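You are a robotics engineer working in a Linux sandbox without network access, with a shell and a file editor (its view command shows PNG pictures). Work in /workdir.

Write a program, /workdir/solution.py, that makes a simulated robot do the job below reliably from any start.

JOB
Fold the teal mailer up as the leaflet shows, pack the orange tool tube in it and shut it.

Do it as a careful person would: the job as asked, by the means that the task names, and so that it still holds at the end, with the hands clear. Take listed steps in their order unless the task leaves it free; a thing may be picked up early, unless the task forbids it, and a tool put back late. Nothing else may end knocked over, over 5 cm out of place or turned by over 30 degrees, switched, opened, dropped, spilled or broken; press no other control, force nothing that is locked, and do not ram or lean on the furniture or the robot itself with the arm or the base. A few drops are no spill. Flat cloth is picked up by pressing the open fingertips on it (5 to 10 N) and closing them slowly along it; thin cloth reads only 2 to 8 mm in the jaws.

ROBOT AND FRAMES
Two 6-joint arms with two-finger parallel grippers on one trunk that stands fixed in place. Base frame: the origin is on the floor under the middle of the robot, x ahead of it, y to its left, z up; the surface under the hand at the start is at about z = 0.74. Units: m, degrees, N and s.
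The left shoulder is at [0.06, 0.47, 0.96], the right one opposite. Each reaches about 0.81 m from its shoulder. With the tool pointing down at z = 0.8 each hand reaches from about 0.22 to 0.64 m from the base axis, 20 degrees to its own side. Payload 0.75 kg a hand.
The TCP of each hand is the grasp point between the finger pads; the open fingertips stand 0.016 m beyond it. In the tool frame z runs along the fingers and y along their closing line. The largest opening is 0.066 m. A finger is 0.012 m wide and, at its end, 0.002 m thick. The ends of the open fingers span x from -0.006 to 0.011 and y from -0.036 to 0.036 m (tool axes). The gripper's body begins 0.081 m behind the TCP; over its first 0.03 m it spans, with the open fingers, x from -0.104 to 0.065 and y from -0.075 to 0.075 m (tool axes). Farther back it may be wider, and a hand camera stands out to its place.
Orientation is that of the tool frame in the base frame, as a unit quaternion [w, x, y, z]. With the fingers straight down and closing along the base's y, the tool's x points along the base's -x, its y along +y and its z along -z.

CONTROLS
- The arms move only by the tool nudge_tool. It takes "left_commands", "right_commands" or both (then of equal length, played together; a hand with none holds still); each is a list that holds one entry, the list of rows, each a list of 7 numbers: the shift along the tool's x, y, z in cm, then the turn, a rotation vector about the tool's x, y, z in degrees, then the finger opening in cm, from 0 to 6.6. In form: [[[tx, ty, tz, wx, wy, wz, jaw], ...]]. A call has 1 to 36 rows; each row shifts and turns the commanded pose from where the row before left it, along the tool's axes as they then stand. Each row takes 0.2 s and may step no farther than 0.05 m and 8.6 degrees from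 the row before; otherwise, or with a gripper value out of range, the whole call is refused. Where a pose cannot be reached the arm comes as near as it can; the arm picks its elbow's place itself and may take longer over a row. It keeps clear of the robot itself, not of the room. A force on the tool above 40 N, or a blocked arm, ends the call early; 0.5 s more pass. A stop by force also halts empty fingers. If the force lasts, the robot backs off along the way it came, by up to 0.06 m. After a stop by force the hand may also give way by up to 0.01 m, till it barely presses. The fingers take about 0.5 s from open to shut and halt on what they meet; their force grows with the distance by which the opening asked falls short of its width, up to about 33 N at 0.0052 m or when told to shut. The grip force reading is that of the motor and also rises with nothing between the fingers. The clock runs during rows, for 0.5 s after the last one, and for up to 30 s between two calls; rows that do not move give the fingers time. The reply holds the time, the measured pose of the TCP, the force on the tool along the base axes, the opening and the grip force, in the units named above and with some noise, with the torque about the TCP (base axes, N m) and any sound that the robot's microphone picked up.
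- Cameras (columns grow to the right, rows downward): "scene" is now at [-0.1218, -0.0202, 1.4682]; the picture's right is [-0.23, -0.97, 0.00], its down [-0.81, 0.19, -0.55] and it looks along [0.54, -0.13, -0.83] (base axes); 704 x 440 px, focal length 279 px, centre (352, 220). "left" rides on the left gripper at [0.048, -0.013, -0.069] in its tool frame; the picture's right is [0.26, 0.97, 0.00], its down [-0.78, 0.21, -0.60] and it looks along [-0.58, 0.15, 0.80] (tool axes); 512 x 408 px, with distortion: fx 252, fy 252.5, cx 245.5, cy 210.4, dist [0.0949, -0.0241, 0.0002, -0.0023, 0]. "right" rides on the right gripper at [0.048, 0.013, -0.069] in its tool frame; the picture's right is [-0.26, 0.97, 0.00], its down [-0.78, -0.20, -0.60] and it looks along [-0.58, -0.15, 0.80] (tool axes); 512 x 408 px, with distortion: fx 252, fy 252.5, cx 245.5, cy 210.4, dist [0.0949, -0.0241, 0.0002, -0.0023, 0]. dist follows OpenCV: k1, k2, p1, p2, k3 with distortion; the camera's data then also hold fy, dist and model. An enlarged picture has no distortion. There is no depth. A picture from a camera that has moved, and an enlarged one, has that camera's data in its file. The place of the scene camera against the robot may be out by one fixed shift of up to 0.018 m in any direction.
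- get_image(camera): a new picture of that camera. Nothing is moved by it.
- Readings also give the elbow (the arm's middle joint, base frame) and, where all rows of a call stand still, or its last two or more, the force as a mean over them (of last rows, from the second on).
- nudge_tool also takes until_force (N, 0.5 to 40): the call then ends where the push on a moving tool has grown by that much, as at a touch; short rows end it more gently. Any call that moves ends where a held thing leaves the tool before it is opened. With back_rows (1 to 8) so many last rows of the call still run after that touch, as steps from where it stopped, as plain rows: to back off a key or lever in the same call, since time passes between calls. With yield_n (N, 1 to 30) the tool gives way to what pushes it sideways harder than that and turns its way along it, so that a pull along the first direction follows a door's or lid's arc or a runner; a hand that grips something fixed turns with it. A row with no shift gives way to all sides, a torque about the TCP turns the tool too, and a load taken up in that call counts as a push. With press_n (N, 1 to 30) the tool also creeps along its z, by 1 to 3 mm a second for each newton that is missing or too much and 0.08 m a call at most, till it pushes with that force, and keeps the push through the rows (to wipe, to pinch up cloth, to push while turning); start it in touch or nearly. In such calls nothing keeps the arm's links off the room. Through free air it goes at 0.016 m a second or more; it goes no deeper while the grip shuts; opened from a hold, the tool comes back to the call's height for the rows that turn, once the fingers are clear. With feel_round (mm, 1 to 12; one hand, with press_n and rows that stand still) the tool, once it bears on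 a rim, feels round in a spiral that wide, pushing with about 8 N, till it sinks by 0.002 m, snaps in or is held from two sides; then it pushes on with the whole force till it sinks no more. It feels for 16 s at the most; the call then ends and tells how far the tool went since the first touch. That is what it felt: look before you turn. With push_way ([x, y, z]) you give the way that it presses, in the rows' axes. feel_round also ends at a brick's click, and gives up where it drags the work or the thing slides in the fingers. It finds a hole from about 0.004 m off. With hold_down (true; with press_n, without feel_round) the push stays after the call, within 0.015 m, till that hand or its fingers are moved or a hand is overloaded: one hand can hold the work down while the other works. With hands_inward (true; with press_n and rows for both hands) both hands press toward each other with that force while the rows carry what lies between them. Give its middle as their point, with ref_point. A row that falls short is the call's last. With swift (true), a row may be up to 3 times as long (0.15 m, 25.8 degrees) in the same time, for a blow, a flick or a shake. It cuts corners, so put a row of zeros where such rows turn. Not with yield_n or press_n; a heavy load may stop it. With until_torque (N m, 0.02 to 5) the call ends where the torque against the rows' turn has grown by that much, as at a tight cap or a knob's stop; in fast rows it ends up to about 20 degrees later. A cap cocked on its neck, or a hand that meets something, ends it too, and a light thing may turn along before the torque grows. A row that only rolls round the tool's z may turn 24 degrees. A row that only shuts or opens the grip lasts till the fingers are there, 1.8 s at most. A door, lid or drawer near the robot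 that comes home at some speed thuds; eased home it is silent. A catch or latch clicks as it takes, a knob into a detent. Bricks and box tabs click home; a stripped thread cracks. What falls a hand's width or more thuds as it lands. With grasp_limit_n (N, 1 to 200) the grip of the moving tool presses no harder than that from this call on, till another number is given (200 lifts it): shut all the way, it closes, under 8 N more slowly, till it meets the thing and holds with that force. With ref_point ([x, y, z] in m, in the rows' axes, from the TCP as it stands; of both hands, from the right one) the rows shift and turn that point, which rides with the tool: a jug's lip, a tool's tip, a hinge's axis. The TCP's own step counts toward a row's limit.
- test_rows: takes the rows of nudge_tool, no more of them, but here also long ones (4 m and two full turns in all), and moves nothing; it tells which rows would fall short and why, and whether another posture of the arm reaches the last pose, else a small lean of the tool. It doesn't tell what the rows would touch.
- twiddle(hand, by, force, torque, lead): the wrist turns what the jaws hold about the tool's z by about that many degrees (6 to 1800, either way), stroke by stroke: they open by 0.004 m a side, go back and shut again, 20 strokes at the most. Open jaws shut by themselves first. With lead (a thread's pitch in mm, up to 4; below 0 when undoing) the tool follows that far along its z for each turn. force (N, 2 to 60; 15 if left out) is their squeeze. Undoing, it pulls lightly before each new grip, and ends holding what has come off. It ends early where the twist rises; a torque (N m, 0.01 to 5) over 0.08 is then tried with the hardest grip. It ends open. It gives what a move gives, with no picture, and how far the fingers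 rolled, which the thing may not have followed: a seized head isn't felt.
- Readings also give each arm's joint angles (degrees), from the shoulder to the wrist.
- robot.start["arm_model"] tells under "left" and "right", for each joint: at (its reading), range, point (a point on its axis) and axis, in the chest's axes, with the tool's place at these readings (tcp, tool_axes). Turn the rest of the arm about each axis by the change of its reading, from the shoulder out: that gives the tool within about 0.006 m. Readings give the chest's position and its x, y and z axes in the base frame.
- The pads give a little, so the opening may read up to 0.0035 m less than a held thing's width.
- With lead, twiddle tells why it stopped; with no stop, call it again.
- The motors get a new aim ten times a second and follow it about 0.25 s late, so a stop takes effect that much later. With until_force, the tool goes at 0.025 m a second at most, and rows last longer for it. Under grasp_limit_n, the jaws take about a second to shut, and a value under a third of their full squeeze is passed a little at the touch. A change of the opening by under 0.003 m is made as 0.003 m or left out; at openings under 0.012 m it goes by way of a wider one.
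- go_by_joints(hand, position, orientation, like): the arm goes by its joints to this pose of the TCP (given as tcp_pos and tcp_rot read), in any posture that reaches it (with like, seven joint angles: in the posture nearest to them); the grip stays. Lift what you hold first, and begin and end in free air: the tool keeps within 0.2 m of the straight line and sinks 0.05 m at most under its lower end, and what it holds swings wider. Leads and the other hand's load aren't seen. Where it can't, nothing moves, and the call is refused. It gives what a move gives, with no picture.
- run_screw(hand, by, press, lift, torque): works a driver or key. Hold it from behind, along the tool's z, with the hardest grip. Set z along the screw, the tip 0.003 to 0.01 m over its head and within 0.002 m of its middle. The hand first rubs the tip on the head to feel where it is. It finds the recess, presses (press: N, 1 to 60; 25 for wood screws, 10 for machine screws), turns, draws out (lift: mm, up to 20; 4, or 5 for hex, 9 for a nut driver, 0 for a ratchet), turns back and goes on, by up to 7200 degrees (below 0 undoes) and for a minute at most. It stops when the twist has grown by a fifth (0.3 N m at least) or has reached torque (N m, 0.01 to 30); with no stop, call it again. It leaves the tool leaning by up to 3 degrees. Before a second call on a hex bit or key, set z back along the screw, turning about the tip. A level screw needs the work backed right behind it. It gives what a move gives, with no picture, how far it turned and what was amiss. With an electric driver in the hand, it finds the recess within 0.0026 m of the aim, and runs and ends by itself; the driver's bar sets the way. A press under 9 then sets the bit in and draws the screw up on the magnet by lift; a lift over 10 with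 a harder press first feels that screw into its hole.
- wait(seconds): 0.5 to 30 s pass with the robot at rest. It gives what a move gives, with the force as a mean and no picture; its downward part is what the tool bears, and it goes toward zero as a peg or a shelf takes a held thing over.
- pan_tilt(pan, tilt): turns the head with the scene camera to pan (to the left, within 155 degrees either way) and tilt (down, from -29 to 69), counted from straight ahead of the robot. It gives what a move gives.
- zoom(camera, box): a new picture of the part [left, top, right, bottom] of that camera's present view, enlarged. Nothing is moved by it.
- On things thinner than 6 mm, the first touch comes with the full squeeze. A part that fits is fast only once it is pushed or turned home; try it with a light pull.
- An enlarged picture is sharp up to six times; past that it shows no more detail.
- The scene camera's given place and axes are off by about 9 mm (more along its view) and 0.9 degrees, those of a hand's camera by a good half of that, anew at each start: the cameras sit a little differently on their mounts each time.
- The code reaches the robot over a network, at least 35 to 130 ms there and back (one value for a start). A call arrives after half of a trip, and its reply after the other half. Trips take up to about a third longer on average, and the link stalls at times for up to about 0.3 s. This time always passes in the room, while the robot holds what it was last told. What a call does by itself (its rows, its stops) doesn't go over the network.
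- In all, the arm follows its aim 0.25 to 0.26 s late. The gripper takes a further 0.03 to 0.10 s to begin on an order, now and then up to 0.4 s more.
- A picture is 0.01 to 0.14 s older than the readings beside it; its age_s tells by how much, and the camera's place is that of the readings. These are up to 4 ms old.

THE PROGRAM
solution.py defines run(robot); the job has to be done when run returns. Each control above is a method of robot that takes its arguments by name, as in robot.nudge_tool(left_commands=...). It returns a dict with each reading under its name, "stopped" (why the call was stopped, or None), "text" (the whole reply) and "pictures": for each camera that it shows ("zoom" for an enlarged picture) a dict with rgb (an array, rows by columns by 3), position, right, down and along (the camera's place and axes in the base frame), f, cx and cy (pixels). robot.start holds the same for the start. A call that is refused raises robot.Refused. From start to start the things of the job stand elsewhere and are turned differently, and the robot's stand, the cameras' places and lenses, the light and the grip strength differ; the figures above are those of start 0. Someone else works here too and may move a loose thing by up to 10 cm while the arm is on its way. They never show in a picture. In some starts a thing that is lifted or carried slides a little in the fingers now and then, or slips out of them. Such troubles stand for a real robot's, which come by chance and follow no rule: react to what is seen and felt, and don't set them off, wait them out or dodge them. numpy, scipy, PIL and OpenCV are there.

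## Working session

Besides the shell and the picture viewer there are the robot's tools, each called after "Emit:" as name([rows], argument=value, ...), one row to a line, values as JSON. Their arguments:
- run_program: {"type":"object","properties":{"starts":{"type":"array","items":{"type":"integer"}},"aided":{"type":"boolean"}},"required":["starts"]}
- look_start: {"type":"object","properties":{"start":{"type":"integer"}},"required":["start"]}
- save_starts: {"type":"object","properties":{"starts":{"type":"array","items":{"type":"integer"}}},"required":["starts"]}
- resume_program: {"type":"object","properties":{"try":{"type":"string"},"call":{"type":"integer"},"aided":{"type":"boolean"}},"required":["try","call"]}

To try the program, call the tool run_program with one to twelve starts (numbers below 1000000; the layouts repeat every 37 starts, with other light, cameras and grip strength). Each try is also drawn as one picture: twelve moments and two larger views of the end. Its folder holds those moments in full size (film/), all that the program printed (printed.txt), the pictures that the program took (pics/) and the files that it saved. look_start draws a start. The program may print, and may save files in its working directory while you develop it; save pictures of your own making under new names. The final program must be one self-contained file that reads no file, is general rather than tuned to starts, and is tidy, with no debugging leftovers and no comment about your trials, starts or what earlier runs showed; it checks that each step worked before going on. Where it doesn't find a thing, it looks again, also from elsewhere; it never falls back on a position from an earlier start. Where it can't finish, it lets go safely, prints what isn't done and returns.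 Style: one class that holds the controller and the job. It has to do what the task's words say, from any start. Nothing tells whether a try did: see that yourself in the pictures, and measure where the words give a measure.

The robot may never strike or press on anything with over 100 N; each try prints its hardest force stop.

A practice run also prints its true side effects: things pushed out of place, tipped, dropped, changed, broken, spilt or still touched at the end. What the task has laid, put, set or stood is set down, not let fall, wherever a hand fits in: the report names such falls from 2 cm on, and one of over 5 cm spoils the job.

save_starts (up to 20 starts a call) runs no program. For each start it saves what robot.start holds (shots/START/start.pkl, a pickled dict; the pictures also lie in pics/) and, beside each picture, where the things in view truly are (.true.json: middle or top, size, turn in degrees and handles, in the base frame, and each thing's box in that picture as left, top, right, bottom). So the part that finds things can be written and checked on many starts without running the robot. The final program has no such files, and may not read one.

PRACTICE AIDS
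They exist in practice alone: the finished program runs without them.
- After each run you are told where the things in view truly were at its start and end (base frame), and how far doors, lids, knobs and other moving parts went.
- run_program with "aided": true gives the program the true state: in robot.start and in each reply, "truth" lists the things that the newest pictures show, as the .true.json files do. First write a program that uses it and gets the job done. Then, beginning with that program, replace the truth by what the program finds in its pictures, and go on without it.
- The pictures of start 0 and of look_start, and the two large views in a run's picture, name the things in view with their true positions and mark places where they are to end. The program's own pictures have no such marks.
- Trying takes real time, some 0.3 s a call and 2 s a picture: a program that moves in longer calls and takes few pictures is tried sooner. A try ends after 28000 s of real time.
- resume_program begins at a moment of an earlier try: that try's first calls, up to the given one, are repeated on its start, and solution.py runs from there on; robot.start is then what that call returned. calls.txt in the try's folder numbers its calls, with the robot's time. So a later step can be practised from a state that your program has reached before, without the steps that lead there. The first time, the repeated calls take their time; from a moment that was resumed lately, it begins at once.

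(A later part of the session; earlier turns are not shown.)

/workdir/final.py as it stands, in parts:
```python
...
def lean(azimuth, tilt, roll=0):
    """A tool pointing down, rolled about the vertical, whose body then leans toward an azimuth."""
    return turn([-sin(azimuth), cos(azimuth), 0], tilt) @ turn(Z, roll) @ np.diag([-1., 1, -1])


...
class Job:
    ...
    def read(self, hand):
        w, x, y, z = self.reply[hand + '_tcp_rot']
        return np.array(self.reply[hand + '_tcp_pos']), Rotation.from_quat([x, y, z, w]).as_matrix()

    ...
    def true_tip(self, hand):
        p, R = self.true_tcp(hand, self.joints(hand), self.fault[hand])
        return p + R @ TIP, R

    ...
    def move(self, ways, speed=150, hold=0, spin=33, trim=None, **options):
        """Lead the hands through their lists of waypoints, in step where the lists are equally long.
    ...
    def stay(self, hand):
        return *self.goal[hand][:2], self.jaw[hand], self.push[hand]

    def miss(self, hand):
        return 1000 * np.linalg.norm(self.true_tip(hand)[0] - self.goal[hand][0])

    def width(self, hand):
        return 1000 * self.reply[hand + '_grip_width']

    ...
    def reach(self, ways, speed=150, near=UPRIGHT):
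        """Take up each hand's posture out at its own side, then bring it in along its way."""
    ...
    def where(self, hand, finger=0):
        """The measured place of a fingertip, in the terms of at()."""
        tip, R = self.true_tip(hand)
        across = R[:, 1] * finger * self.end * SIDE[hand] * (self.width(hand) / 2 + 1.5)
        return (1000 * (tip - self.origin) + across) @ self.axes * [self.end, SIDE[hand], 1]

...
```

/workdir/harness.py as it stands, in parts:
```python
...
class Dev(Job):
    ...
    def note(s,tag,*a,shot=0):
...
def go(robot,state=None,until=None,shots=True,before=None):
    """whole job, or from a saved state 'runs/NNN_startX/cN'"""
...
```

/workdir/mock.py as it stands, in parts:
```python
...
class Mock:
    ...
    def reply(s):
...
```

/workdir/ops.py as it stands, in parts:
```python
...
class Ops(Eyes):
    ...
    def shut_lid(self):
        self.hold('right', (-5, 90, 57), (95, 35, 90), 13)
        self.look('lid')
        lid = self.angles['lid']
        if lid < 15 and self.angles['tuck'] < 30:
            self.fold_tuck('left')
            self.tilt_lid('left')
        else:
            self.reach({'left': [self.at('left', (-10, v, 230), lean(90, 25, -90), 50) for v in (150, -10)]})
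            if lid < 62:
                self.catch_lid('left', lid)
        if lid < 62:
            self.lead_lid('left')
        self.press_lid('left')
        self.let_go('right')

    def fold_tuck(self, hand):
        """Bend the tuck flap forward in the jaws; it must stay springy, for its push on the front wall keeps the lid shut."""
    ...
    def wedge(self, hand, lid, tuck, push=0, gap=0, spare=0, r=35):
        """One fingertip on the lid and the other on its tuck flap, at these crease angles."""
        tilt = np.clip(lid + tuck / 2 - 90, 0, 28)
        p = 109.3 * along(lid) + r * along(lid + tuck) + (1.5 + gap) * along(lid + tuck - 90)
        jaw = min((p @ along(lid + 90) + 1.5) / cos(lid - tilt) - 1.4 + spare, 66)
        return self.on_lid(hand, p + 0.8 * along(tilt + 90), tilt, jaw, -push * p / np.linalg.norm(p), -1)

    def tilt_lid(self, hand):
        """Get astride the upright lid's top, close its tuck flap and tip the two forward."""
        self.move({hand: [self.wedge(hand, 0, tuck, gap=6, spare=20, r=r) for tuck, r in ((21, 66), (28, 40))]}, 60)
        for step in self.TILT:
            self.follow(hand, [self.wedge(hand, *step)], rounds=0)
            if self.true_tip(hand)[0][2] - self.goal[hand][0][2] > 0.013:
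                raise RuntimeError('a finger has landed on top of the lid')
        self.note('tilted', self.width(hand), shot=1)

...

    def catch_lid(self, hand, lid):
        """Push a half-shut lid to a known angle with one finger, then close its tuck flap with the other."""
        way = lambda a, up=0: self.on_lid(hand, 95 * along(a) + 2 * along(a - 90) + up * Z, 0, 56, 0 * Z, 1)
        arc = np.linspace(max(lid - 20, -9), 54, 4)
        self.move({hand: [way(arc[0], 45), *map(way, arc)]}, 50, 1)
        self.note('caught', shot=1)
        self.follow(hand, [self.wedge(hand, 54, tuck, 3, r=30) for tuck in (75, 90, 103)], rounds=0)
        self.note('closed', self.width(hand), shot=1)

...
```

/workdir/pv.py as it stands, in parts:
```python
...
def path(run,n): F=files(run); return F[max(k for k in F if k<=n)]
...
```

```bash
cd /workdir && cat ctl.py
```

```text
from collections import Counter
from itertools import product

import numpy as np
from scipy.spatial.transform import Rotation

SIDE = {'left': 1, 'right': -1}
OTHER = {'left': 'right', 'right': 'left'}
TABLE = 0.74
TIP = np.array([0.0047, 0, 0.016])           # middle of the fingertips, tool frame
SERVO = np.array([130, 220, 250, 35, 125, 10.])   # joint stiffness, N m / rad
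MOST_TRIM = np.radians([4, 2.5, 2, 7, 2.5, 5])
Q_LOW = np.radians([-175, -104, 2, -174, -105, -175])
Q_HIGH = np.radians([175, 70, 178, 174, 126, 175])
UPRIGHT = np.array([0, 0.5, 1.3, 0, 20, 0])       # picks the posture with the wrist bent downward
REST = np.radians([0, 0, 0, 0, 70, 0])
READ_SIGN = {'left': np.array([-1, 1, 1, -1, 1, -1]), 'right': np.ones(6)}
FLANGE = np.array([[0, 0, 1], [0, 1, 0], [-1, 0, 0.]])
X, Y, Z = np.eye(3)


def cos(deg):
    return np.cos(np.radians(deg))


def sin(deg):
    return np.sin(np.radians(deg))


def turn(axis, deg):
    return Rotation.from_rotvec(np.radians(deg) * np.asarray(axis, float)).as_matrix()


def rotvec(R):
    return Rotation.from_matrix(R).as_rotvec()


def lean(azimuth, tilt, roll=0):
    """A tool pointing down, rolled about the vertical, whose body then leans toward an azimuth."""
    return turn([-sin(azimuth), cos(azimuth), 0], tilt) @ turn(Z, roll) @ np.diag([-1., 1, -1])


def along(deg):
    """The direction that leans so far from the upright toward the mailer's front."""
    return np.array([-sin(deg), 0, cos(deg)])


def shoulder(hand):
    return np.array([0.06, 0.47 * SIDE[hand], 0.96])


def forward(hand, q):
    """TCP position and axes, and each joint's axis and a point on it."""
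    d = np.degrees(q)
    waist = turn(Z, d[0])
    upper = waist @ turn(Y, d[1])
    fore = upper @ turn(Y, d[2] - 90)
    twist = fore @ turn(X, d[3])
    bend = twist @ turn(Y, d[4])
    elbow = shoulder(hand) + upper @ [0.06, 0, 0.3]
    wrist = elbow + 0.3 * fore[:, 0]
    axes = np.array([Z, upper[:, 1], fore[:, 1], fore[:, 0], twist[:, 1], bend[:, 0]])
    points = np.array([shoulder(hand), shoulder(hand), elbow, wrist, wrist, wrist])
    return wrist + 0.2 * bend[:, 0], bend @ turn(X, d[5]) @ FLANGE, axes, points


def inverse(hand, p, R, near):
    """The joint angles nearest to `near` that put the TCP at p, R; None when out of reach."""
    w = p - 0.2 * R[:, 2] - shoulder(hand)
    a, b, d, crook = np.hypot(0.06, 0.3), 0.3, np.linalg.norm(w), np.arctan2(0.06, 0.3)
    if d >= a + b:
        return None
    q1 = np.arctan2(w[1], w[0])
    q2 = np.arctan2(np.hypot(w[0], w[1]), w[2]) - np.arccos((a * a + d * d - b * b) / (2 * a * d)) - crook
    q3 = np.pi - np.arccos((a * a + b * b - d * d) / (2 * a * b)) + crook
    N = (turn(Z, np.degrees(q1)) @ turn(Y, np.degrees(q2 + q3) - 90)).T @ R @ FLANGE.T
    q4, q5, q6 = np.arctan2(N[1, 0], -N[2, 0]), np.arccos(np.clip(N[0, 0], -1, 1)), np.arctan2(N[0, 1], N[0, 2])
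    both = [np.array([q1, q2, q3, q4, q5, q6]),
            np.array([q1, q2, q3, q4 - np.copysign(np.pi, q4), -q5, q6 - np.copysign(np.pi, q6)])]
    return min(both, key=lambda q: np.linalg.norm(q - near))


class Ctl:
    DROOP = 1

    # ------------------------------------------------------------------ arms

    def read(self, hand):
        w, x, y, z = self.reply[hand + '_tcp_rot']
        return np.array(self.reply[hand + '_tcp_pos']), Rotation.from_quat([x, y, z, w]).as_matrix()

    def joints(self, hand):
        q = np.radians(np.delete(self.reply[hand + '_joint angles'], 2)) * READ_SIGN[hand]
        fine = inverse(hand, *self.read(hand), q)
        return q if fine is None or np.abs(fine - q).max() > 0.02 else fine

    @staticmethod
    def true_tcp(hand, q, fault):
        p, R = forward(hand, q + fault[:6])[:2]
        foot = Rotation.from_rotvec(fault[9:12]).as_matrix()
        return shoulder(hand) + fault[6:9] + foot @ (p - shoulder(hand)), foot @ R

    def true_tip(self, hand):
        p, R = self.true_tcp(hand, self.joints(hand), self.fault[hand])
        return p + R @ TIP, R

    def solve(self, hand, tip, R, near):
        """The joint readings at which the fingertips truly are at this pose; at the forearm's last twist the tool leans a little."""
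        fault = self.fault[hand]
        foot = Rotation.from_rotvec(fault[9:12]).as_matrix()
        for _ in range(5):
            q = inverse(hand, shoulder(hand) + foot.T @ (tip - R @ TIP - fault[6:9] - shoulder(hand)), foot.T @ R, near)
            if q is None:
                break
            q -= fault[:6]
            if (Q_LOW < q).all() and (q < Q_HIGH).all():
                return q
            beyond = q[3] - np.clip(q[3], Q_LOW[3] + 0.02, Q_HIGH[3] - 0.02)
            R = self.true_tcp(hand, q + beyond * np.array([0, 0, 0, -1, 0, np.cos(q[4])]), fault)[1]
        raise RuntimeError(f'the {hand} hand cannot reach {tip.round(3)}')

    def resync(self):
        """Take the measured poses as the commanded ones, as the robot does after a stop."""
        for h in SIDE:
            self.sent[h] = self.halted(h)
            self.relax(h)

    def relax(self, hand):
        """Let the hand's next move begin where it is, without a push."""
        self.goal[hand] = (*self.true_tip(hand), self.joints(hand))
        self.push[hand], self.drift[hand], self.trim[hand] = np.zeros(3), np.zeros(6), np.zeros(6)

    def sag(self, hand, q):
        """How far each joint hangs behind its aim from the arm's weight, and from friction."""
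        _, R, axes, points = forward(hand, q)
        moment = 0.88 * (points[2] - points[0]) + 1.44 * (points[3] - points[0]) + 0.103 * R[:, 2] - 0.014 * R[:, 0]
        load = 9.81 * np.cross(axes[1], Z) @ moment
        return (self.DROOP * np.radians([-0.02, -0.175 * load, -0.35, 0.05, -0.17, -0.08]),
                np.radians([0.14, 0.52 + 0.075 * load, 0.42, 0.17, 0.18, 0.15]))

    def halted(self, hand):
        """The pose that the robot aims at after a stop."""
        q = self.joints(hand)
        return forward(hand, q + 0.67 * self.sag(hand, q)[0])[:2]

    def command(self, hand, tip, q):
        """The pose to ask for, so that the soft, rubbing joints end at these angles and the fingertips push as wanted."""
        _, _, axes, points = forward(hand, q)
        droop, friction = self.sag(hand, q)
        give = np.cross(axes, tip - points) @ self.push[hand] / SERVO
        return forward(hand, q + self.trim[hand] + droop + self.drift[hand] * friction + give)[:2]

    def row(self, hand):
        (p0, R0), (p, R) = self.sent[hand], self.command(hand, *self.goal[hand][::2])
        step, twist = p - p0, np.degrees(rotvec(R0.T @ R))
        part = 1 / max(1, np.linalg.norm(step) / 0.049, np.linalg.norm(twist) / 8.5)
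        self.sent[hand] = p0 + part * step, R0 @ turn(twist, part)
        return [float(a) for a in (*(100 * part * R0.T @ step), *(part * twist), self.jaw[hand] / 10)]

    def jump(self, hand, way, near=UPRIGHT):
        """Go by the joints; this also ties the commanded pose to a known one."""
        tip, R = way[:2]
        q = self.solve(hand, tip, R, near)
        self.drift[hand], self.push[hand], self.trim[hand] = np.sign(q - self.joints(hand)), np.zeros(3), np.zeros(6)
        aim = self.command(hand, tip, q)
        x, y, z, w = map(float, Rotation.from_matrix(aim[1]).as_quat())
        like = np.insert(np.degrees(q) * READ_SIGN[hand], 2, 0)
        self.reply = self.robot.go_by_joints(hand=hand, position=[float(a) for a in aim[0]], orientation=[w, x, y, z],
                                             like=[float(a) for a in like])
        if self.reply['stopped']:
            self.resync()
            raise RuntimeError(self.reply['stopped'])
        self.sent[hand], self.goal[hand] = aim, (tip, R, q)

    def plan(self, ways, speed, spin):
        """Cut each hand's way into steps of one row: (tip, R, joints, jaw, the leg's last jaw, push)."""
        legs = {}
        for h, way in ways.items():
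            last, legs[h] = (*self.goal[h][:2], self.jaw[h], self.push[h]), []
            for point in way:
                twist = np.degrees(rotvec(last[1].T @ point[1]))
                need = max(5000 * np.linalg.norm(point[0] - last[0]) / speed, 5 * np.linalg.norm(twist) / spin,
                           np.linalg.norm(point[3] - last[3]) / 6, abs(point[2] - last[2]) / 22, 1)
                legs[h].append([last, point, twist, int(np.ceil(need - 1e-6))])
                last = point
        if len({len(leg) for leg in legs.values()}) == 1:
            for together in zip(*legs.values()):
                count = max(leg[3] for leg in together)
                for leg in together:
                    leg[3] = count
        steps = {h: [] for h in legs}
        for h in legs:
            q = self.goal[h][2]
            for a, b, twist, count in legs[h]:
                for k in np.arange(1, count + 1) / count:
                    tip, R = a[0] + (b[0] - a[0]) * k, a[1] @ turn(twist, k)
                    q = self.solve(h, tip, R, q)
                    steps[h].append((tip, R, q, a[2] + (b[2] - a[2]) * k, b[2], a[3] + (b[3] - a[3]) * k))
        return steps

    def move(self, ways, speed=150, hold=0, spin=33, trim=None, **options):
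        """Lead the hands through their lists of waypoints, in step where the lists are equally long.

        With trim, that share of the present error is added to what the hands lean against a load; else that fades."""
        steps = self.plan(ways, speed, spin)
        total = max(map(len, steps.values())) + hold
        trims = {h: (self.trim[h], np.zeros(6) if trim is None else
                     np.clip(self.trim[h] + trim * (self.goal[h][2] - self.joints(h)), -MOST_TRIM, MOST_TRIM)) for h in steps}
        first = 0
        while first < total:
            rows = {h: [] for h in steps}
            for h in steps:
                for i in range(first, min(first + 36, total)):
                    tip, R, q, jaw, last_jaw, self.push[h] = steps[h][min(i, len(steps[h]) - 1)]
                    self.drift[h] = np.clip(self.drift[h] + (q - self.goal[h][2]) / 0.002, -1, 1)
                    self.trim[h] = trims[h][0] + (trims[h][1] - trims[h][0]) * min(1, (i + 1) / min(len(steps[h]), 4))
                    self.goal[h] = tip, R, q
                    if abs(jaw - last_jaw) < 3.5 or jaw < 12 and last_jaw < self.jaw[h]:
                        self.jaw[h] = last_jaw
                    elif abs(jaw - self.jaw[h]) > 3.5 and jaw >= 12:
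                        self.jaw[h] = jaw
                    rows[h].append(self.row(h))
            self.reply = self.robot.nudge_tool(**{h + '_commands': [r] for h, r in rows.items()}, **options)
            stop = self.reply['stopped'] or ('out of reach' in self.reply['text'] and 'a hand fell short of its way')
            self.clicks += self.reply['text'].partition('heard:')[2].count('click')
            if not stop:
                first += 36
            elif 'left the tool' in stop:      # card that springs off a finger counts as a lost hold: go on from there
                first += int(stop.split()[3]) - 1
                total = max(total, first + 2)
                for h in SIDE:
                    self.sent[h] = self.halted(h)
                    steps.setdefault(h, [(*self.goal[h], self.jaw[h], self.jaw[h], self.push[h])])
                    trims.setdefault(h, (self.trim[h], self.trim[h]))
            else:
                self.resync()
                raise RuntimeError(stop)

    def stay(self, hand):
        return *self.goal[hand][:2], self.jaw[hand], self.push[hand]

    def miss(self, hand):
        return 1000 * np.linalg.norm(self.true_tip(hand)[0] - self.goal[hand][0])

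    def width(self, hand):
        return 1000 * self.reply[hand + '_grip_width']

    def within_reach(self, hand, way, bend):
        """Whether the hand can follow a way without stretching the arm or coming to a joint's end, its wrist bent so far."""
        joints = [UPRIGHT]
        try:
            for point in way:
                joints.append(self.solve(hand, *point[:2], joints[-1]))
        except RuntimeError:
            return False
        joints = np.degrees(joints[1:])
        return (joints[:, 2].min() > 35 and np.abs(joints[:, 3:]).max() < 165 and np.abs(np.diff(joints, axis=0)).max() < 110
                and joints[:, 4].min() > bend)

    def follow(self, hand, way, speed=40, rounds=3):
        """Follow waypoints one call at a time, making up for what the load bends the arm."""
        for point in way:
            self.move({hand: [point]}, speed, 1, 25, trim=0.8)
        for _ in range(rounds):
            if self.miss(hand) > 1.5:
                self.move({hand: [self.stay(hand)]}, hold=1, trim=0.8)

    def base(self, hand, p, R, jaw=0):
        flip = np.diag([1., SIDE[hand], 1])
        return flip @ p + TABLE * Z, flip @ R @ flip, jaw, np.zeros(3)

    def home(self, hand, q):
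        """The hand's resting place out at its own side, with the wrist as in these joint angles."""
        p, R = self.true_tcp(hand, np.r_[np.radians([-15 * SIDE[hand], -5, 112]), q[3:]], self.fault[hand])
        return p + R @ TIP, R, self.jaw[hand], np.zeros(3)

    def rise(self, hand, mm, way=Z):
        tip, R, _ = self.goal[hand]
        return tip + way * mm / 1000, R, self.jaw[hand], np.zeros(3)

    def reach(self, ways, speed=150, near=UPRIGHT):
        """Take up each hand's posture out at its own side, then bring it in along its way."""
        for h, way in ways.items():
            q = self.solve(h, *way[-1][:2], near)
            for point in way[::-1]:
                q = self.solve(h, *point[:2], q)
            try:
                self.jump(h, self.home(h, q), q)
            except self.robot.Refused:
                self.jump(h, self.home(h, REST))
                self.jump(h, self.home(h, q), q)
        self.move(ways, speed, 1)

    def leave(self, *hands, up=70, way=Z):
        self.move({h: [self.rise(h, up, way), self.home(h, self.goal[h][2])] for h in hands})

    # ------------------------------------------------------ the mailer's frame

    def at(self, hand, p, R, jaw=0, push=(0, 0, 0), finger=0, pose=None):
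        """A waypoint in the mailer's frame (mm), written for the left hand and mirrored for the right.

        p is where the middle of the fingertips goes, or with finger = +-1 the tip on that side of the tool's y."""
        origin, axes = pose or (self.origin, self.axes)
        frame = axes * [self.end, SIDE[hand], 1]
        p = np.array(p, float) - R[:, 1] * finger * (jaw / 2 + 1.5)
        return origin + frame @ p / 1000, frame @ R * [1, self.end * SIDE[hand], 1], jaw, frame @ push

    def where(self, hand, finger=0):
        """The measured place of a fingertip, in the terms of at()."""
        tip, R = self.true_tip(hand)
        across = R[:, 1] * finger * self.end * SIDE[hand] * (self.width(hand) / 2 + 1.5)
        return (1000 * (tip - self.origin) + across) @ self.axes * [self.end, SIDE[hand], 1]
```

```bash
cd /workdir && cat solution.py && cat harness.py && cat sl.sh && cat pv.py && cat endv.py && sed -n 255,355p ops.py
```

```text
import sys; sys.path.insert(0,'/workdir')
from harness import *
def follow(self, hand, way, speed=40, rounds=3):
    for point in way:
        self.move({hand: [point]}, speed, 1, 25, trim=0.8)
        if not rounds: self.note('f', *self.where(hand), self.width(hand), point[2], *(self.axes.T@np.array(self.reply[hand+'_contact_force'])), shot=1)
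    for _ in range(rounds):
        if self.miss(hand) > 1.5:
            self.move({hand: [self.stay(hand)]}, hold=1, trim=0.8)
Dev.follow=follow; Dev.TILT=((3, 50, 1, 0, 10, 40), (6, 66, 2, 0, 7, 40), (8, 84, 4, 0, 4, 38), (8, 100, 4, 0, 1), (12, 108, 4), (22, 108, 4), (33, 108, 4), (44, 110, 4))
def run(robot):
    go(robot,'runs/094_start33/c615')
import sys,pickle,os,time,traceback; sys.path.insert(0,'/workdir')
import numpy as np
from job import *
import job,ops,see
np.set_printoptions(precision=3,suppress=True,linewidth=200)
ab=lambda k:''.join(w[0] for w in k.split())
def mine(n):
    n=n.replace('teal mailer ','')
    for a,b in(('outer wall','outer'),('wall top','top'),('inner wall','inner'),('lid wing','wing'),('tuck flap','tuck')): n=n.replace(a,b)
    return n
class Spy:
    """counts calls, keeps the last truth"""
    def __init__(s,robot,n=0): s.r=robot; s.start=robot.start; s.Refused=robot.Refused; s.n=n; s.T={}; s.pics=0; s.heard=''; s.t=0; s.log=open('log.txt','a',buffering=1); s.top=0
    def __getattr__(s,name):
        f=getattr(s.r,name)
        def call(**k):
            try: r=f(**k)
            except s.Refused as e: s.log.write(f'REFUSED {name} {e}\n'); raise
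            finally: s.n+=1
            s.t=r.get('t',s.t)
            if r.get('pictures'): s.T={mine(t['name']):t for t in r.get('truth',[])}; s.pics+=1
            s.heard+=''.join(' '+l for l in r.get('text','').split('\n') if l.startswith('heard'))
            for h in SIDE:
                F=np.array(r.get(h+'_contact_force',[0]))
                if np.linalg.norm(F)>31: s.log.write(f"#{s.n} {s.t:.0f}s FORCE {h[0]} {F.round().astype(int)}\n")
            if 'out of reach' in r.get('text',''): s.log.write(f"STOP #{s.n} short {[l for l in r['text'].split(chr(10)) if 'out of reach' in l]}\n")
            if r.get('stopped') and 'left the tool' not in r['stopped']: s.log.write(f"STOP #{s.n} {r['stopped'][:150]}\n")
            return r
        return call
class Dev(Job):
    mock=False; qh=None; shots=True; until=None; only=None; view={}
    def out(s,t):
        if s.mock: print(t)
        else: s.robot.log.write(f'#{s.robot.n} {s.robot.t:.0f}s {t}{s.robot.heard}\n'); s.robot.heard=''
    def truth(s): return {mine(t['name']):t for t in s.robot.reply()['truth']} if s.mock else s.robot.T
    def offs(s,origin,axes):
        m=s.truth().get('teal mailer')
        return f" M{(1000*axes.T@(np.array(m['centre'])-origin)-[0,0,1.5]).round().astype(int)} {(m['yaw']+90-heading_of(axes)+180)%360-180:.0f} t{m['tilt']}" if m else ''
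    def seen(s,best):
        T=s.truth(); A=best[1]; t=f"look {1000*best[0][0][0]:.0f} {1000*best[0][0][1]:.0f} {heading_of(best[0][1]):.0f} sh{share(best):.2f} n{sum(best[2].values()):.0f}"+s.offs(*best[0])+' |'
        for n in PANELS:
            tr=T.get(n,{}).get('now')
            if abs(A[n])>4 or tr is not None and abs(tr)>4: t+=f" {ab(n)}={A[n]:.0f}"+(f"({tr:.0f})" if tr is not None and abs(tr-A[n])>1.5 else '' if tr is not None else '?')
        s.out(t)
    def note(s,tag,*a,shot=0):
        if tag.startswith('STEP') and s.until and s.until(s,tag[5:]): raise StopIteration
        if tag=='DONE':
            if not s.mock: s.save(f'c{s.robot.n}')
            return
        if tag=='tipped' and not s.mock: s.save(f'c{s.robot.n}'); s.out('saved')
        if s.only and tag not in s.only and not tag.startswith('STEP'): return
        t=f"{tag} {' '.join(f'{x:.1f}' for x in a)}"
        if tag=='tube':
            x=s.truth().get('orange tool tube')
            if x: t+=f" true {1000*x['centre'][0]:.0f} {1000*x['centre'][1]:.0f} {x['yaw']:.0f} z{1000*x['centre'][2]-740:.0f} t{x['tilt']}"
        if shot and s.shots or s.mock:
            if not s.mock:
                tips=[s.true_tip(h)[0] for h in SIDE]; P=[s.origin+s.axes@c for c in block((-.06,-.09,0),(.06,.09,.05))]+[p+d for p in tips if np.linalg.norm(p-s.origin)<0.42 and p[2]<0.97 for d in block([-.03]*3,[.03]*3)]
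                s.picture(np.array(P))
            t+=' | '+' '.join(f"{ab(k)}={x['now']:.0f}" for k,x in sorted(s.truth().items()) if k in PANELS and abs(x.get('now',0))>2.5)+' |'+s.offs(s.origin,s.axes)
        for h in SIDE:
            if s.goal[h][0][2]>0.97 or abs(s.goal[h][0][1])>0.33 or tag in('tube','adjust','bench'): continue
            e=1000*s.axes.T@(s.true_tip(h)[0]-s.goal[h][0])
            if np.linalg.norm(e)>3.5: t+=f' {h[0]}err{e.round().astype(int)}'
        if s.mock:
            t+=' '+s.robot.report()+(' '+str(np.degrees(s.goal[s.qh][2]).round().astype(int)) if s.qh else '')
            if shot: s.robot.shot(tag,**s.view)
        s.out(t)
    def save(s,name):
        d={k:v for k,v in s.__dict__.items() if k not in('robot','until')}; d['sights']=[] if s.calibrated else s.sights; d['reply']={k:v for k,v in s.reply.items() if k!='pictures'}
        pickle.dump(d,open(name+'.pkl','wb'))
    @classmethod
    def load(k,robot,path):
        s=k.__new__(k); s.__dict__.update(pickle.load(open(path,'rb'))); s.robot=robot; return s
def go(robot,state=None,until=None,shots=True,before=None):
    """whole job, or from a saved state 'runs/NNN_startX/cN'"""
    r=Spy(robot,int(state.split('/c')[-1]) if state else 0); s=Dev.load(r,f'/workdir/{state}.pkl') if state else Dev(r); s.until=until; s.shots=shots
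    try:
        if not state: s.survey(); s.note('DONE')
        if before: before(s)
        s.work(); print('FINISHED',r.t)
    except StopIteration: print('until',r.n)
    except (RuntimeError,robot.Refused) as e: print('FAILED',e); s.back_off()
    print({k:v for k,v in s.tries.items() if v>1})
class MockDev(Dev):
    mock=True; DROOP=0
    def look(s,*c,**k):
        T=s.truth(); t=T['teal mailer']; s.origin=np.array([*t['centre'][:2],0.74]); s.axes=turn(Z,t['yaw']+90); s.angles.update({k:x['now'] for k,x in T.items() if 'now' in x})
    def spot_tube(s,near,lifted=0,axes=None):
        t=s.truth()['orange tool tube']; return (np.array([*t['centre'][:2],0.74]),turn(Z,t['yaw']))
    def find_tube(s): s.tube=s.spot_tube(0); return s.tube
    def seek(s,t,f): return f()
def mocked(view={},gap=0.218,foot=0.62,**kw):
    import mock
    r=mock.Mock(foot=foot,**kw); s=MockDev(r); s.view=view; s.gap=gap; s.foot=foot; s.parking=np.array([0.49,min(gap+.24,.41),.74]); s.calibrated=True
    for h in SIDE: s.jump(h,s.home(h,REST))
    s.look(); s.find_tube(); return s
def clearance(s,h,way,ang={},skip=(),near=None,other=True):
    """least gap (mm) of the hand at a waypoint to the things of the surrogate"""
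    import mujoco
    r=s.robot; m=r.m
    if not hasattr(r,'d2'): r.d2=mujoco.MjData(m)
    d=r.d2; d.qpos[:]=r.d.qpos
    try: q=s.solve(h,way[0],way[1],np.array([0,.5,1.3,0,1.5,0]) if near is None else near)
    except RuntimeError: return -99,'reach',None
    d.qpos[r.ai[h]:r.ai[h]+8]=[*q,way[2]/2000,way[2]/2000]
    for n,i in zip(r.N,r.qa):
        for k in(n,n.split(' ',1)[-1]):
            if k in ang: d.qpos[i]=np.radians(ang[k])
    mujoco.mj_kinematics(m,d); best=(40,'')
    for g in r.G[h]:
        for o in r.O+(r.G[OTHER[h]] if other else []):
            if 'finger' in r.names[g] and r.names[o] in skip: continue
            if r.names[o]!='table' and np.linalg.norm(d.geom_xpos[g]-d.geom_xpos[o])>m.geom_rbound[g]+m.geom_rbound[o]+0.04: continue
            e=1000*mujoco.mj_geomDistance(m,d,g,o,0.04,None)
            if 'finger' in r.names[g]: e=e*3+6
            if e<best[0] and e not in(0,6): best=(e,r.names[g].split()[1]+'|'+r.names[o])
    return round(best[0]),best[1],np.degrees(q).round().astype(int)
def leans(s,h,cases,azs,tilts,rolls,jaw=0,finger=0,n=6,skip=('floor',),other=False):
    res=[]
    for az in azs:
      for tilt in tilts:
        for roll in rolls:
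            c=min((clearance(s,h,s.at(h,p,lean(az,tilt,roll),jaw,finger=finger),ang,skip,other=other) for p,ang in cases),key=lambda c:c[0])
            if c[2] is not None and abs(c[2][[3,5]]).max()<160 and abs(c[2][4])>20 and c[2][2]>45: res.append((c[0],az,tilt,roll,c[1],c[2]))
    res.sort(key=lambda r:-r[0])
    for r in res[:n]: print('  ',*r)
def best(s,h,cases,x0,jaw=0,finger=0,skip=('floor','table'),flip=False,n=250,sig=(12,4,15),other=False,q5=18):
    """local random search of (az,tilt,roll)"""
    rng=np.random.default_rng(0); near=np.array([0,.5,1.3,0,-20 if flip else 20,0])
    def f(x):
        c=min((clearance(s,h,s.at(h,p,lean(*x),jaw,finger=finger),ang,skip,near,other) for p,ang in cases),key=lambda c:c[0])
        if c[2] is None: return (-99,'',None)
        return (c[0]-max(0,abs(c[2][[3,5]]).max()-155)-2*max(0,q5-abs(c[2][4])),*c[1:])
    x=np.array(x0,float); b=f(x)
    for i in range(n):
        y=(x+rng.normal(size=3)*sig*rng.choice([.3,1,2])).round(); c=f(y)
        if c[0]>=b[0]: x,b=y,c
    print('  ',b[0],x.astype(int),*b[1:]); return x
#!/bin/bash
sed -E 's/#[0-9]+ [0-9]+s //; s/\b[lr](fe|be|o|i|t|w)=[0-9()?-]* //g; s/[fb]w=[0-9()?]* //g' "$@" | cut -c1-200
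"""pv.py COLS SCALE run:call,call,... -> m.png (pictures by call number; last picture at or before that call)"""
import sys,glob,os
from PIL import Image,ImageDraw
def files(run):
    d=glob.glob(f'/workdir/runs/{run}*')[0]; C=[l.split() for l in open(d+'/calls.txt')]
    N=[int(c[0]) for c in C if c[3] in('zoom','get_image')]
    F=sorted(f for f in glob.glob(d+'/pics/*.png') if not os.path.basename(f).startswith('000'))
    if len(F)>len(N):
        Z=[f for f in F if 'zoom' in f]; NZ=[int(c[0]) for c in C if c[3]=='zoom']; return dict(zip(NZ[-len(Z):],Z))
    return dict(zip(N[-len(F):],F))
def path(run,n): F=files(run); return F[max(k for k in F if k<=n)]
if __name__=='__main__':
    cols,sc=int(sys.argv[1]),float(sys.argv[2]); L=[]
    for a in sys.argv[3:]:
        run,ns=a.split(':')
        for n in ns.split(','):
            i=Image.open(path(run,int(n))).convert('RGB'); i=i.resize((int(704*sc),int(440*sc)),Image.LANCZOS); d=ImageDraw.Draw(i); d.rectangle([0,0,110,11],fill=(0,0,0)); d.text((2,0),f'{run} {n}',fill=(255,255,0)); L.append(i)
    w,h=L[0].size; W=Image.new('RGB',(w*cols,h*-(-len(L)//cols)))
    for k,i in enumerate(L): W.paste(i,(k%cols*w,k//cols*h))
    W.save('/workdir/m.png')
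"""endv.py RUN... : per start, the close-up before the lid step and the last one -> m.png"""
import sys,glob,os
from PIL import Image,ImageDraw
ds=[d for r in sys.argv[1:] for d in sorted(glob.glob(f'runs/{r}_start*'))]
W,H=380,238; C=min(5,len(ds)); R=-(-len(ds)//C); M=Image.new('RGB',(W*C,H*2*R))
for i,d in enumerate(ds):
    f=sorted(glob.glob(d+'/pics/*_zoom.png'),key=lambda p:int(os.path.basename(p).split('_')[0]))
    for j,p in enumerate((f[-6],f[-1])):
        im=Image.open(p).convert('RGB').resize((W,H)); ImageDraw.Draw(im).text((3,3),d[5:]+' '+os.path.basename(p),fill='red'); M.paste(im,(W*(i%C),H*(j+2*(i//C))))
M.save('m.png')
            self.move({hand: [way(146, push, ahead=5)], other: [follower]}, 10, 3, grasp_limit_n=10)
            angle = reached()
            self.note('deep', angle, *self.where(hand), self.width(other), shot=1)
            if angle > 141.5:
                break
        pose = self.origin, self.axes
        self.move({hand: [way(147, push, ahead=2), way(148, force + 3)],
                   other: [self.fork(other, 145, *place, 9, 16, lag=16) for place in ((gripped, 77), (85, 155))]}, 80, grasp_limit_n=200)
        self.note('handed', *self.where(hand), shot=1)
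        self.leave(other, up=30)
        self.angles[wall] = 148
        for _ in range(10):
            self.move({hand: [way(most + 3, force)]}, 25, 6)
            short = most - reached()
            self.note('pressed', force, short, *self.where(hand), shot=1)
            dwell += int(short < 1.5) + int(short < -3)
            if dwell >= 4:
                break
            force = np.clip(force + 0.9 * np.clip(short, -4, 5), 3, 27)
        pose, r = (self.origin, self.axes), np.clip(self.on_wall(hand)[0], 32, 43)
        self.move({hand: [way(135, 6, r=r), way(120, 2, r=r), way(100, r=r + 2), way(85), way(80, 0, 10)]}, 30)
        self.angles.update({**unbent, wall: 88})
        self.move({hand: [self.at(hand, (85, 60, 70), R), self.at(hand, (85, 190, 130), R)]})
        self.leave(hand, up=10)

    def nudge_wall(self, end, to):
        """Push a standing wall in or out to an angle; the crease's friction keeps part of that."""
        hand, now = 'left', self.angles[end + ' wall']
        R, side = turn(-Y, 84) @ turn(Z, -33) @ lean(90, 90), np.sign(to - now)

        def way(wall, v, r=40, push=0):
            F = turn(-Y, wall)
            return self.at(hand, np.array([56.5, 0, 1.5]) + F @ [r, v, -3 * side], R, 0, F @ Z * push * side)

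        self.hold('right', (-12, 22, 3), (140, 7, 183))
        self.end, clear = ENDS[end], now - 24 * side
        self.reach({hand: [way(clear, 200, 125), way(clear, 140, 80)]}, near=-UPRIGHT)
        self.move({hand: [way(clear, 72)]}, 80)
        self.move({hand: [way(to, 72, push=3)]}, 30, 8)
        self.note('pushed', *self.where(hand), shot=1)
        self.move({hand: [way(now - 12 * side, 72)]}, 15)
        self.move({hand: [way(clear, 72), way(clear, 150, 85)]}, 80)
        self.leave(hand, up=30)
        self.let_go('right')

    def fold_ear(self, hand, end):
        """Sweep the ear inward with one finger, low down so that its wall stays put, then pinch it to the wall."""
        def way(n, v, jaw, r=24, wall=84, push=(0, 0, 0)):
            F = turn(-Y, wall)
            R = turn(-Y, 85) @ turn(Z, -32) @ lean(90, 90)
            return self.at(hand, np.array([56.5, 0, 1.5]) + F @ [r, v, n], R, jaw, F @ push, -1)

        self.hold(OTHER[hand], (-12, 22, 3), (140, 7, 183))
        self.end, ear = ENDS[end], min(self.angles[f'{hand} {end} ear'], 0)
        back = 53 * sin(ear) - 14
        self.reach({hand: [way(0, 200, 0, 130), way(back, 180, 0, 80)]}, near=-UPRIGHT)
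        self.move({hand: [way(back, 170, 0, 55), way(back, 90 + 38 * cos(ear), 0)]}, 100, 1)
        for a in ((back / 2, 130, 0), (4, 133, 14), (19, 127, 30), (29, 115, 42), (32, 100, 46), (30, 86, 44, 25), (22, 75, 36, 26)):
            self.move({hand: [way(*a)]}, 35, 1)
            self.note('sweep', shot=a[0] in (19, 32, 22))
        self.move({hand: [way(3, 75, 0, 26, 89, (0, -3, 0))]}, hold=3)
        self.note('pinched', *self.where(hand), self.width(hand), shot=1)
        self.move({hand: [way(22, 74, 36, 25, 89), way(26, 100, 36, 25, 89), way(24, 160, 36, 75)]}, 60)
        self.leave(hand, up=30)
        self.let_go(OTHER[hand])

    # ----------------------------------------------------- the side walls

    @staticmethod
    def astride(tilt, pitch):
        """The tool across a side wall, leaning outward, its camera bracket toward the front."""
        return lean(90, tilt) @ turn(Y, pitch) @ turn(Z, 180)

    def roller(self, hand, outer, bend, r, push, s=42, tilt=None, jaw=None):
        """One fingertip on the side flap's last panel and the other behind its outer wall, at these crease angles."""
        way = lambda a: np.array([0, cos(a), sin(a)])
        hinge = np.array([-26, 93.5, 1.5])
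        inner = hinge + 53.5 * way(outer) + 7 * way(outer + bend / 2) + s * way(outer + bend) - 2 * way(outer + bend + 90)
        if tilt is None:
            span = inner - (hinge + r * way(outer) - 2 * way(outer + 90))
            tilt, jaw = np.degrees(np.arctan2(span[2], -span[1])), np.linalg.norm(span) - 1.5
        return self.at(hand, inner, self.astride(max(tilt, 5), 11), jaw, (0, *push), finger=1)

    def fold_side(self, hand):
        self.hold(OTHER[hand], *FLOOR_HOLD)
        clicks = self.clicks
        if self.rolled(hand):
            self.reach({hand: [self.at(hand, (-26, v, z), self.astride(5, 11), 30) for v, z in ((190, 130), (90, 75))]}, near=-UPRIGHT)
            self.move({hand: [self.at(hand, (-26, 90, 23), self.astride(5, 11), 30)]}, 60)
        else:
            self.tabs[hand] = 0
            if self.angles[hand + ' outer'] < 25:
                self.raise_side(hand)
            else:
                self.reach({hand: [self.roller(hand, 25, 16, 0, (0, 0), s=75, tilt=60, jaw=50)]}, near=-UPRIGHT)
            self.roll_side(hand)
        self.latch_side(hand)
        self.tabs[hand] += self.clicks - clicks
        self.let_go(OTHER[hand])

    def raise_side(self, hand):
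```

```bash
cd /workdir && python3 - <<'E'
s=open('ops.py').read()
a="""        if lid < 15 and self.angles['tuck'] < 30:
            self.fold_tuck('left')
            self.tilt_lid('left')
        else:
            self.reach({'left': [self.at('left', (-10, v, 230), lean(90, 25, -90), 50) for v in (150, -10)]})
            if lid < 62:
                self.catch_lid('left', lid)
        if lid < 62:
"""
b="""        if lid < 15 and self.angles['tuck'] < 30:
            self.fold_tuck('left')
        else:
            self.reach({'left': [self.at('left', (-10, v, 230), lean(90, 25, -90), 50) for v in (150, -10)]})
        if lid < 15:
            self.tilt_lid('left')
        elif lid < 62:
            self.catch_lid('left', lid)
        if lid < 62:
"""
assert a in s; s=s.replace(a,b); open('ops.py','w').write(s)
E
cat > solution.py <<'E'
import sys; sys.path.insert(0,'/workdir')
from harness import *
def follow(self, hand, way, speed=40, rounds=3):
    for point in way:
        self.move({hand: [point]}, speed, 1, 25, trim=0.8)
        if not rounds: self.note('f', *self.where(hand), self.width(hand), point[2], *(self.axes.T@np.array(self.reply[hand+'_contact_force'])), shot=1)
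    for _ in range(rounds):
        if self.miss(hand) > 1.5:
            self.move({hand: [self.stay(hand)]}, hold=1, trim=0.8)
GOOD=Dev.TILT; orig=Dev.tilt_lid
def tilt(self,hand):
    try: orig(self,hand)
    finally: Dev.TILT=GOOD
Dev.tilt_lid=tilt
Dev.follow=follow; Dev.TILT=((3, 50, 1, 0, 10, 40), (6, 66, 2, 0, 7, 40), (8, 84, 4, 0, 4, 38), (8, 100, 4, 0, 1), (12, 108, 4), (22, 108, 4), (33, 108, 4), (44, 110, 4))
def run(robot):
    go(robot,'runs/094_start33/c615')
E
```

```text
(no output)
```

Emit:
resume_program(try="094_start33", call=616, aided=true)

```text
start 33: the program ran to its end; ended at 1036 s after 92 calls; force stops 0; side effects: none; picture: runs/099_start33/film.png
truly, at the start (base frame, m): teal mailer middle [0.371, 0.027, 0.742], turned -92.0 degrees; orange tool tube middle [0.539, 0.129, 0.756], turned 140.0 degrees; teal mailer inside top [0.375, 0.027, 0.743], turned -92.0 degrees; teal mailer left inner wall middle [0.376, 0.206, 0.742], turned to -0.0 degrees (shut 90.0, open 0.0); teal mailer left wall top middle [0.375, 0.177, 0.742], turned to -0.0 degrees (shut 90.0, open 0.0); teal mailer left back ear middle [0.456, 0.139, 0.742], turned to 0.0 degrees (shut 90.0, open 0.0); teal mailer left outer wall middle [0.375, 0.147, 0.742], turned to 0.0 degrees (shut 90.0, open 0.0); teal mailer left lid wing middle [0.54, 0.123, 0.741], turned to -0.0 degrees (shut 90.0, open 0.0); teal mailer left front ear middle [0.293, 0.144, 0.741], turned to -0.0 degrees (shut 90.0, open 0.0); teal mailer right outer wall middle [0.367, -0.093, 0.742], turned to -0.0 degrees (shut 90.0, open 0.0); teal mailer right wall top middle [0.366, -0.123, 0.742], turned to -0.0 degrees (shut 90.0, open 0.0); teal mailer right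 inner wall middle [0.365, -0.152, 0.742], turned to -0.0 degrees (shut 90.0, open 0.0); teal mailer right front ear middle [0.286, -0.085, 0.742], turned to -0.0 degrees (shut 90.0, open 0.0); teal mailer back wall middle [0.454, 0.025, 0.741], turned to -0.0 degrees (shut 90.0, open 0.0); teal mailer right back ear middle [0.449, -0.09, 0.741], turned to 0.0 degrees (shut 90.0, open 0.0); teal mailer front wall middle [0.288, 0.03, 0.742], turned to -0.0 degrees (shut 90.0, open 0.0)
truly, at the end (base frame, m): teal mailer middle [0.381, 0.01, 0.741], turned -88.0 degrees; teal mailer inside top [0.385, 0.011, 0.743], turned -88.0 degrees; teal mailer left wall top middle [0.378, 0.101, 0.794], turned to 93.2 degrees (shut 90.0, open 0.0); teal mailer right wall top middle [0.384, -0.08, 0.794], turned to 93.1 degrees (shut 90.0, open 0.0); teal mailer left outer wall middle [0.377, 0.104, 0.768], turned to 89.5 degrees (shut 90.0, open 0.0); teal mailer left inner wall middle [0.378, 0.097, 0.768], turned to 86.0 degrees (shut 90.0, open 0.0); teal mailer left lid wing middle [0.378, 0.09, 0.773], turned to 98.2 degrees (shut 90.0, open 0.0); teal mailer left front ear middle [0.346, 0.099, 0.767], turned to 89.5 degrees (shut 90.0, open 0.0); teal mailer right outer wall middle [0.384, -0.083, 0.768], turned to 89.5 degrees (shut 90.0, open 0.0); teal mailer right lid wing middle [0.384, -0.069, 0.773], turned to 98.2 degrees (shut 90.0, open 0.0); teal mailer right inner wall middle [0.383, -0.076, 0.768], turned to 86.1 degrees (shut 90.0, open 0.0); yellow hose plug middle [0.424, -0.439, 0.747], turned 0.0 degrees; leaflet middle [0.739, -0.132, 0.873], turned -94.0 degrees; pin block middle [0.428, 0.585, 0.752], turned -90.0 degrees; blue hose plug middle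 [0.379, -0.444, 0.747], turned 0.0 degrees; red hose plug middle [0.334, -0.419, 0.747], turned 0.0 degrees
truly, parts that move: teal mailer left inner wall turns from 90 (shut) to 0 (open) degrees: -0 at the start, -0 to 86 on the way, 86 at the end; teal mailer left wall top turns from 90 (shut) to 0 (open) degrees: -0 at the start, -0 to 93.6 on the way, 93.2 at the end; teal mailer left back ear turns from 90 (shut) to 0 (open) degrees: 0 at the start, 0 to 0 on the way, 0 at the end; teal mailer left outer wall turns from 90 (shut) to 0 (open) degrees: 0 at the start, 0 to 89.5 on the way, 89.5 at the end; teal mailer left lid wing turns from 90 (shut) to 0 (open) degrees: -0 at the start, -0 to 98.3 on the way, 98.2 at the end; teal mailer left front ear turns from 90 (shut) to 0 (open) degrees: -0 at the start, -0 to 89.5 on the way, 89.5 at the end; teal mailer right outer wall turns from 90 (shut) to 0 (open) degrees: -0 at the start, -0 to 90.5 on the way, 89.5 at the end; teal mailer right wall top turns from 90 (shut) to 0 (open) degrees: -0 at the start, -0 to 93.4 on the way, 93.1 at the end
While trying to shut the lid: a finger has landed on top of the lid
FINISHED 1036.0
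{'slide the mailer': 4, 'shut the lid': 2}
```

```bash
cd /workdir && tail -n 45 runs/099_start33/log.txt | sed -E 's/\b[lr](fe|be|o|i|t)=[0-9()?-]* //g; s/[fb]w=[0-9()?]* //g' | cut -c1-170
```

```text
#616 0s tube 384.0 5.0 93.0 93.2 true 373 9 92 z16 t0
#616 0s STEP shut the lid 
#619 938s look 387 5 1 sh0.92 n288 M[-8  5 -1] 1 t0 | t=5(1) lw=98 rw=98
#623 942s look 387 5 1 sh0.92 n289 M[-8  5 -1] 1 t0 | t=5(1) lw=98 rw=98
#624 942s look 387 5 1 sh0.93 n290 M[-8  5 -1] 1 t0 | t=5(1) lw=98 rw=98
#629 950s grip 1.8 | lw=98 rw=98 | M[-8  5  0] 1 t0 lerr[-1 -2  5]
#631 956s tuck  | lw=98 rw=98 t=112 | M[-8  5  0] 1 t0 lerr[-4 -1 -7]
#633 960s bent  | lw=98 rw=98 t=60 | M[-8  5  0] 1 t0
#636 964s f 41.3 -9.0 190.7 40.0 39.8 6.4 -6.5 0.9 | lw=98 rw=98 t=60 | M[-8  5  0] 1 t0
#638 965s f 30.0 -9.3 180.5 42.8 43.2 4.2 -3.4 0.6 | lw=98 l=4 rw=98 t=70 | M[-8  5  0] 1 t0
#640 966s f 27.2 -8.5 169.9 42.8 42.1 4.0 -4.4 2.3 | lw=98 l=4 rw=98 t=84 | M[-8  5  0] 1 t0 lerr[2 1 4]
#642 968s f 33.0 -8.4 168.1 35.6 36.2 0.9 3.0 16.4 | lw=98 rw=98 t=92 | M[-8  5  0] 1 t0 lerr[ 7  2 12]
#644 969s f 27.6 -8.7 167.4 35.6 34.6 3.2 2.5 15.1 | lw=98 l=3 rw=98 t=90 | M[-8  5  0] 1 t0 lerr[ 7  1 19]
#649 979s look 388 6 1 sh0.90 n332 M[-8  4 -1] 1 t0 | l=-6(2) t=62(60) lw=99 rw=99
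#649 979s STEP shut the lid 
#652 983s look 388 6 1 sh0.88 n324 M[-8  4 -1] 1 t0 | l=-7(2) t=62(60) lw=98 rw=99
#656 987s look 388 6 1 sh0.87 n322 M[-8  4 -1] 1 t0 | l=-7(2) t=62(60) lw=98 rw=99
#657 987s look 388 6 1 sh0.88 n326 M[-8  5 -1] 1 t0 | l=-6(2) t=62(60) lw=98 rw=99
#662 995s f 46.4 -7.8 190.2 49.7 49.8 6.5 -5.9 0.6 | lw=98 rw=98 t=60 | M[-8  5  0] 1 t0
#664 996s f 39.4 -7.6 180.2 58.0 58.2 5.7 -5.0 0.5 | lw=98 l=3 rw=98 t=70 | M[-8  5  0] 1 t0
#666 998s f 35.5 -8.1 163.0 60.8 61.1 1.3 -1.0 4.7 | lw=98 l=5 rw=98 t=93 | M[-8  5  0] 1 t0
#668 999s f 33.7 -9.6 155.2 51.8 52.2 0.8 0.5 4.2 | lw=98 l=4 rw=98 t=104 | M[-8  5  0] 1 t0
#670 1000s f 28.6 -10.4 152.6 43.2 42.7 5.2 -4.1 2.9 | lw=98 l=5 rw=98 t=107 | M[-8  5  0] 1 t0
#672 1002s f 22.2 -10.2 151.8 36.0 34.8 4.4 -4.2 3.3 | lw=98 l=8 rw=98 t=106 | M[-8  5  0] 1 t0 lerr[3 0 5]
#674 1003s f 9.8 -10.4 144.1 36.0 36.6 5.1 -3.9 3.1 | lw=98 l=16 rw=98 t=106 | M[-8  5  0] 1 t0 lerr[3 0 7]
#676 1005s f -4.1 -11.9 127.9 40.7 40.6 3.4 -4.0 3.4 | lw=98 l=28 rw=98 t=108 | M[-8  5  0] 1 t0 lerr[ 1 -2  5]
#678 1006s f -19.8 -10.4 101.1 42.5 41.2 -3.9 1.9 6.5 | lw=98 l=48 rw=98 t=112 | M[-8  5  0] 1 t0 lerr[-4  0 -7]
#679 1006s tilted 42.5 | lw=98 l=48 rw=98 t=112 | M[-8  5  0] 1 t0 lerr[-4  0 -7]
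#682 1009s shut 54.0 113.0 -0.8 | lw=98 l=54 rw=98 t=116 | M[-8  5  0] 1 t0
#685 1011s shut 61.0 113.0 -0.5 | lw=98 l=61 rw=98 t=119 | M[-8  5  0] 1 t0
#688 1014s shut 67.0 111.0 -1.3 | lw=98 l=66 rw=98 t=116 | M[-8  5  0] 1 t0
#690 1014s shut 71.0 109.0 -0.5 | l=71 rw=98 t=113 | M[-8  5  0] 1 t0
#693 1016s shut 74.0 106.0 0.5 | l=72 rw=98 t=117 | M[-8  5  0] 1 t0
#696 1019s shut 75.0 | lw=98 l=81 rw=98 t=98 | M[-8  5  0] 1 t0 lerr[-14  -3  -7]
#698 1021s shut 77.0 | lw=98 l=81 rw=98 t=98 | M[-8  5  0] 1 t0 lerr[-8  0 -6]
#700 1022s shut 84.0 | lw=98 l=84 rw=98 t=95 | M[-8  5  0] 1 t0
#702 1025s shut 90.0 | lw=98 l=92 rw=98 t=88 | M[-8  5  0] 1 t0 lerr[-3  2 -4]
#707 1036s look 389 6 1 sh0.90 n253 M[-8  4  0] 1 t0 | l=77? t=96? lw=98 rw=99
#707 1036s lid 91.0
```

```bash
cd /workdir && python3 - <<'E'
s=open('ops.py').read()
a=s[s.index("        for step in self.TILT:"):s.index("    def catch_lid")]
b="""        for step in ((3, 50, 1, 0, 20, 40), (6, 66, 2, 0, 22, 40), (8, 84, 4, 0, 23, 38), (8, 100, 4, 0, 17), (10, 106, 4, 0, 8),
                     (13, 108, 4), (22, 108, 4), (33, 108, 4), (44, 110, 4)):
            self.follow(hand, [self.wedge(hand, *step)], rounds=0)
            if self.true_tip(hand)[0][2] - self.goal[hand][0][2] > 0.013:
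                raise RuntimeError('a finger has landed on top of the lid')
        self.note('tilted', self.width(hand), shot=1)

"""
s=s.replace(a,b); open('ops.py','w').write(s)
E
python3 build.py && cp final.py solution.py && cp final.py final_v14.py && for f in ctl see ops job; do cp $f.py ${f}_v14.py; done; diff final_v13.py final.py; python3 -m pyflakes final.py 2>/dev/null; python3 -c "import solution; print('ok')"
```

```text
1509 lines; longest 142
189,190c189,191
<     grey = cv2.morphologyEx(((high - low < 0.2 * high + 5) & (high < 150)).astype('u1'), cv2.MORPH_OPEN, np.ones((5, 5)))
<     return dict(picture, tint=tint, teal=np.clip((tint / (high + 10) - 0.2) / 0.15, 0, 1), grey=grey.astype('f4'))
---
>     grey = (high - low < 0.2 * high + 5) & (high < 150) & (2 * green - red - blue < 0.1 * high + 10)      # not the dull green bench
>     return dict(picture, tint=tint, teal=np.clip((tint / (high + 10) - 0.2) / 0.15, 0, 1),
>                 grey=cv2.morphologyEx(grey.astype('f4'), cv2.MORPH_OPEN, np.ones((5, 5))))
1009c1010
<         self.hold('right', *(((-16, 10, 3), (0, 0, -168), 21) if end == 'back' else ((14, 22, 3), (40, 4, -3))))
---
>         self.hold('right', *(((-16, 10, 3), (0, 0, -168)) if end == 'back' else ((14, 22, 3), (40, 4, -3))), 21)
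1334d1334
<             self.tilt_lid('left')
1337,1338c1337,1340
<             if lid < 62:
<                 self.catch_lid('left', lid)
---
>         if lid < 15:
>             self.tilt_lid('left')
>         elif lid < 62:
>             self.catch_lid('left', lid)
1374,1376c1376,1380
<         self.follow(hand, [self.wedge(hand, *a) for a in (
<             (3, 50, 1, 0, 14, 40), (6, 66, 2, 0, 12, 40), (8, 84, 4, 0, 10, 38), (8, 100, 4, 0, 5),
<             (12, 108, 4), (22, 108, 4), (33, 108, 4), (44, 110, 4))], rounds=0)
---
>         for step in ((3, 50, 1, 0, 20, 40), (6, 66, 2, 0, 22, 40), (8, 84, 4, 0, 23, 38), (8, 100, 4, 0, 17), (10, 106, 4, 0, 8),
>                      (13, 108, 4), (22, 108, 4), (33, 108, 4), (44, 110, 4)):
>             self.follow(hand, [self.wedge(hand, *step)], rounds=0)
>             if self.true_tip(hand)[0][2] - self.goal[hand][0][2] > 0.013:
>                 raise RuntimeError('a finger has landed on top of the lid')
1381c1385
<         arc = np.linspace(max(lid - 20, 0), 54, 4)
---
>         arc = np.linspace(max(lid - 20, -9), 54, 4)
ok
```

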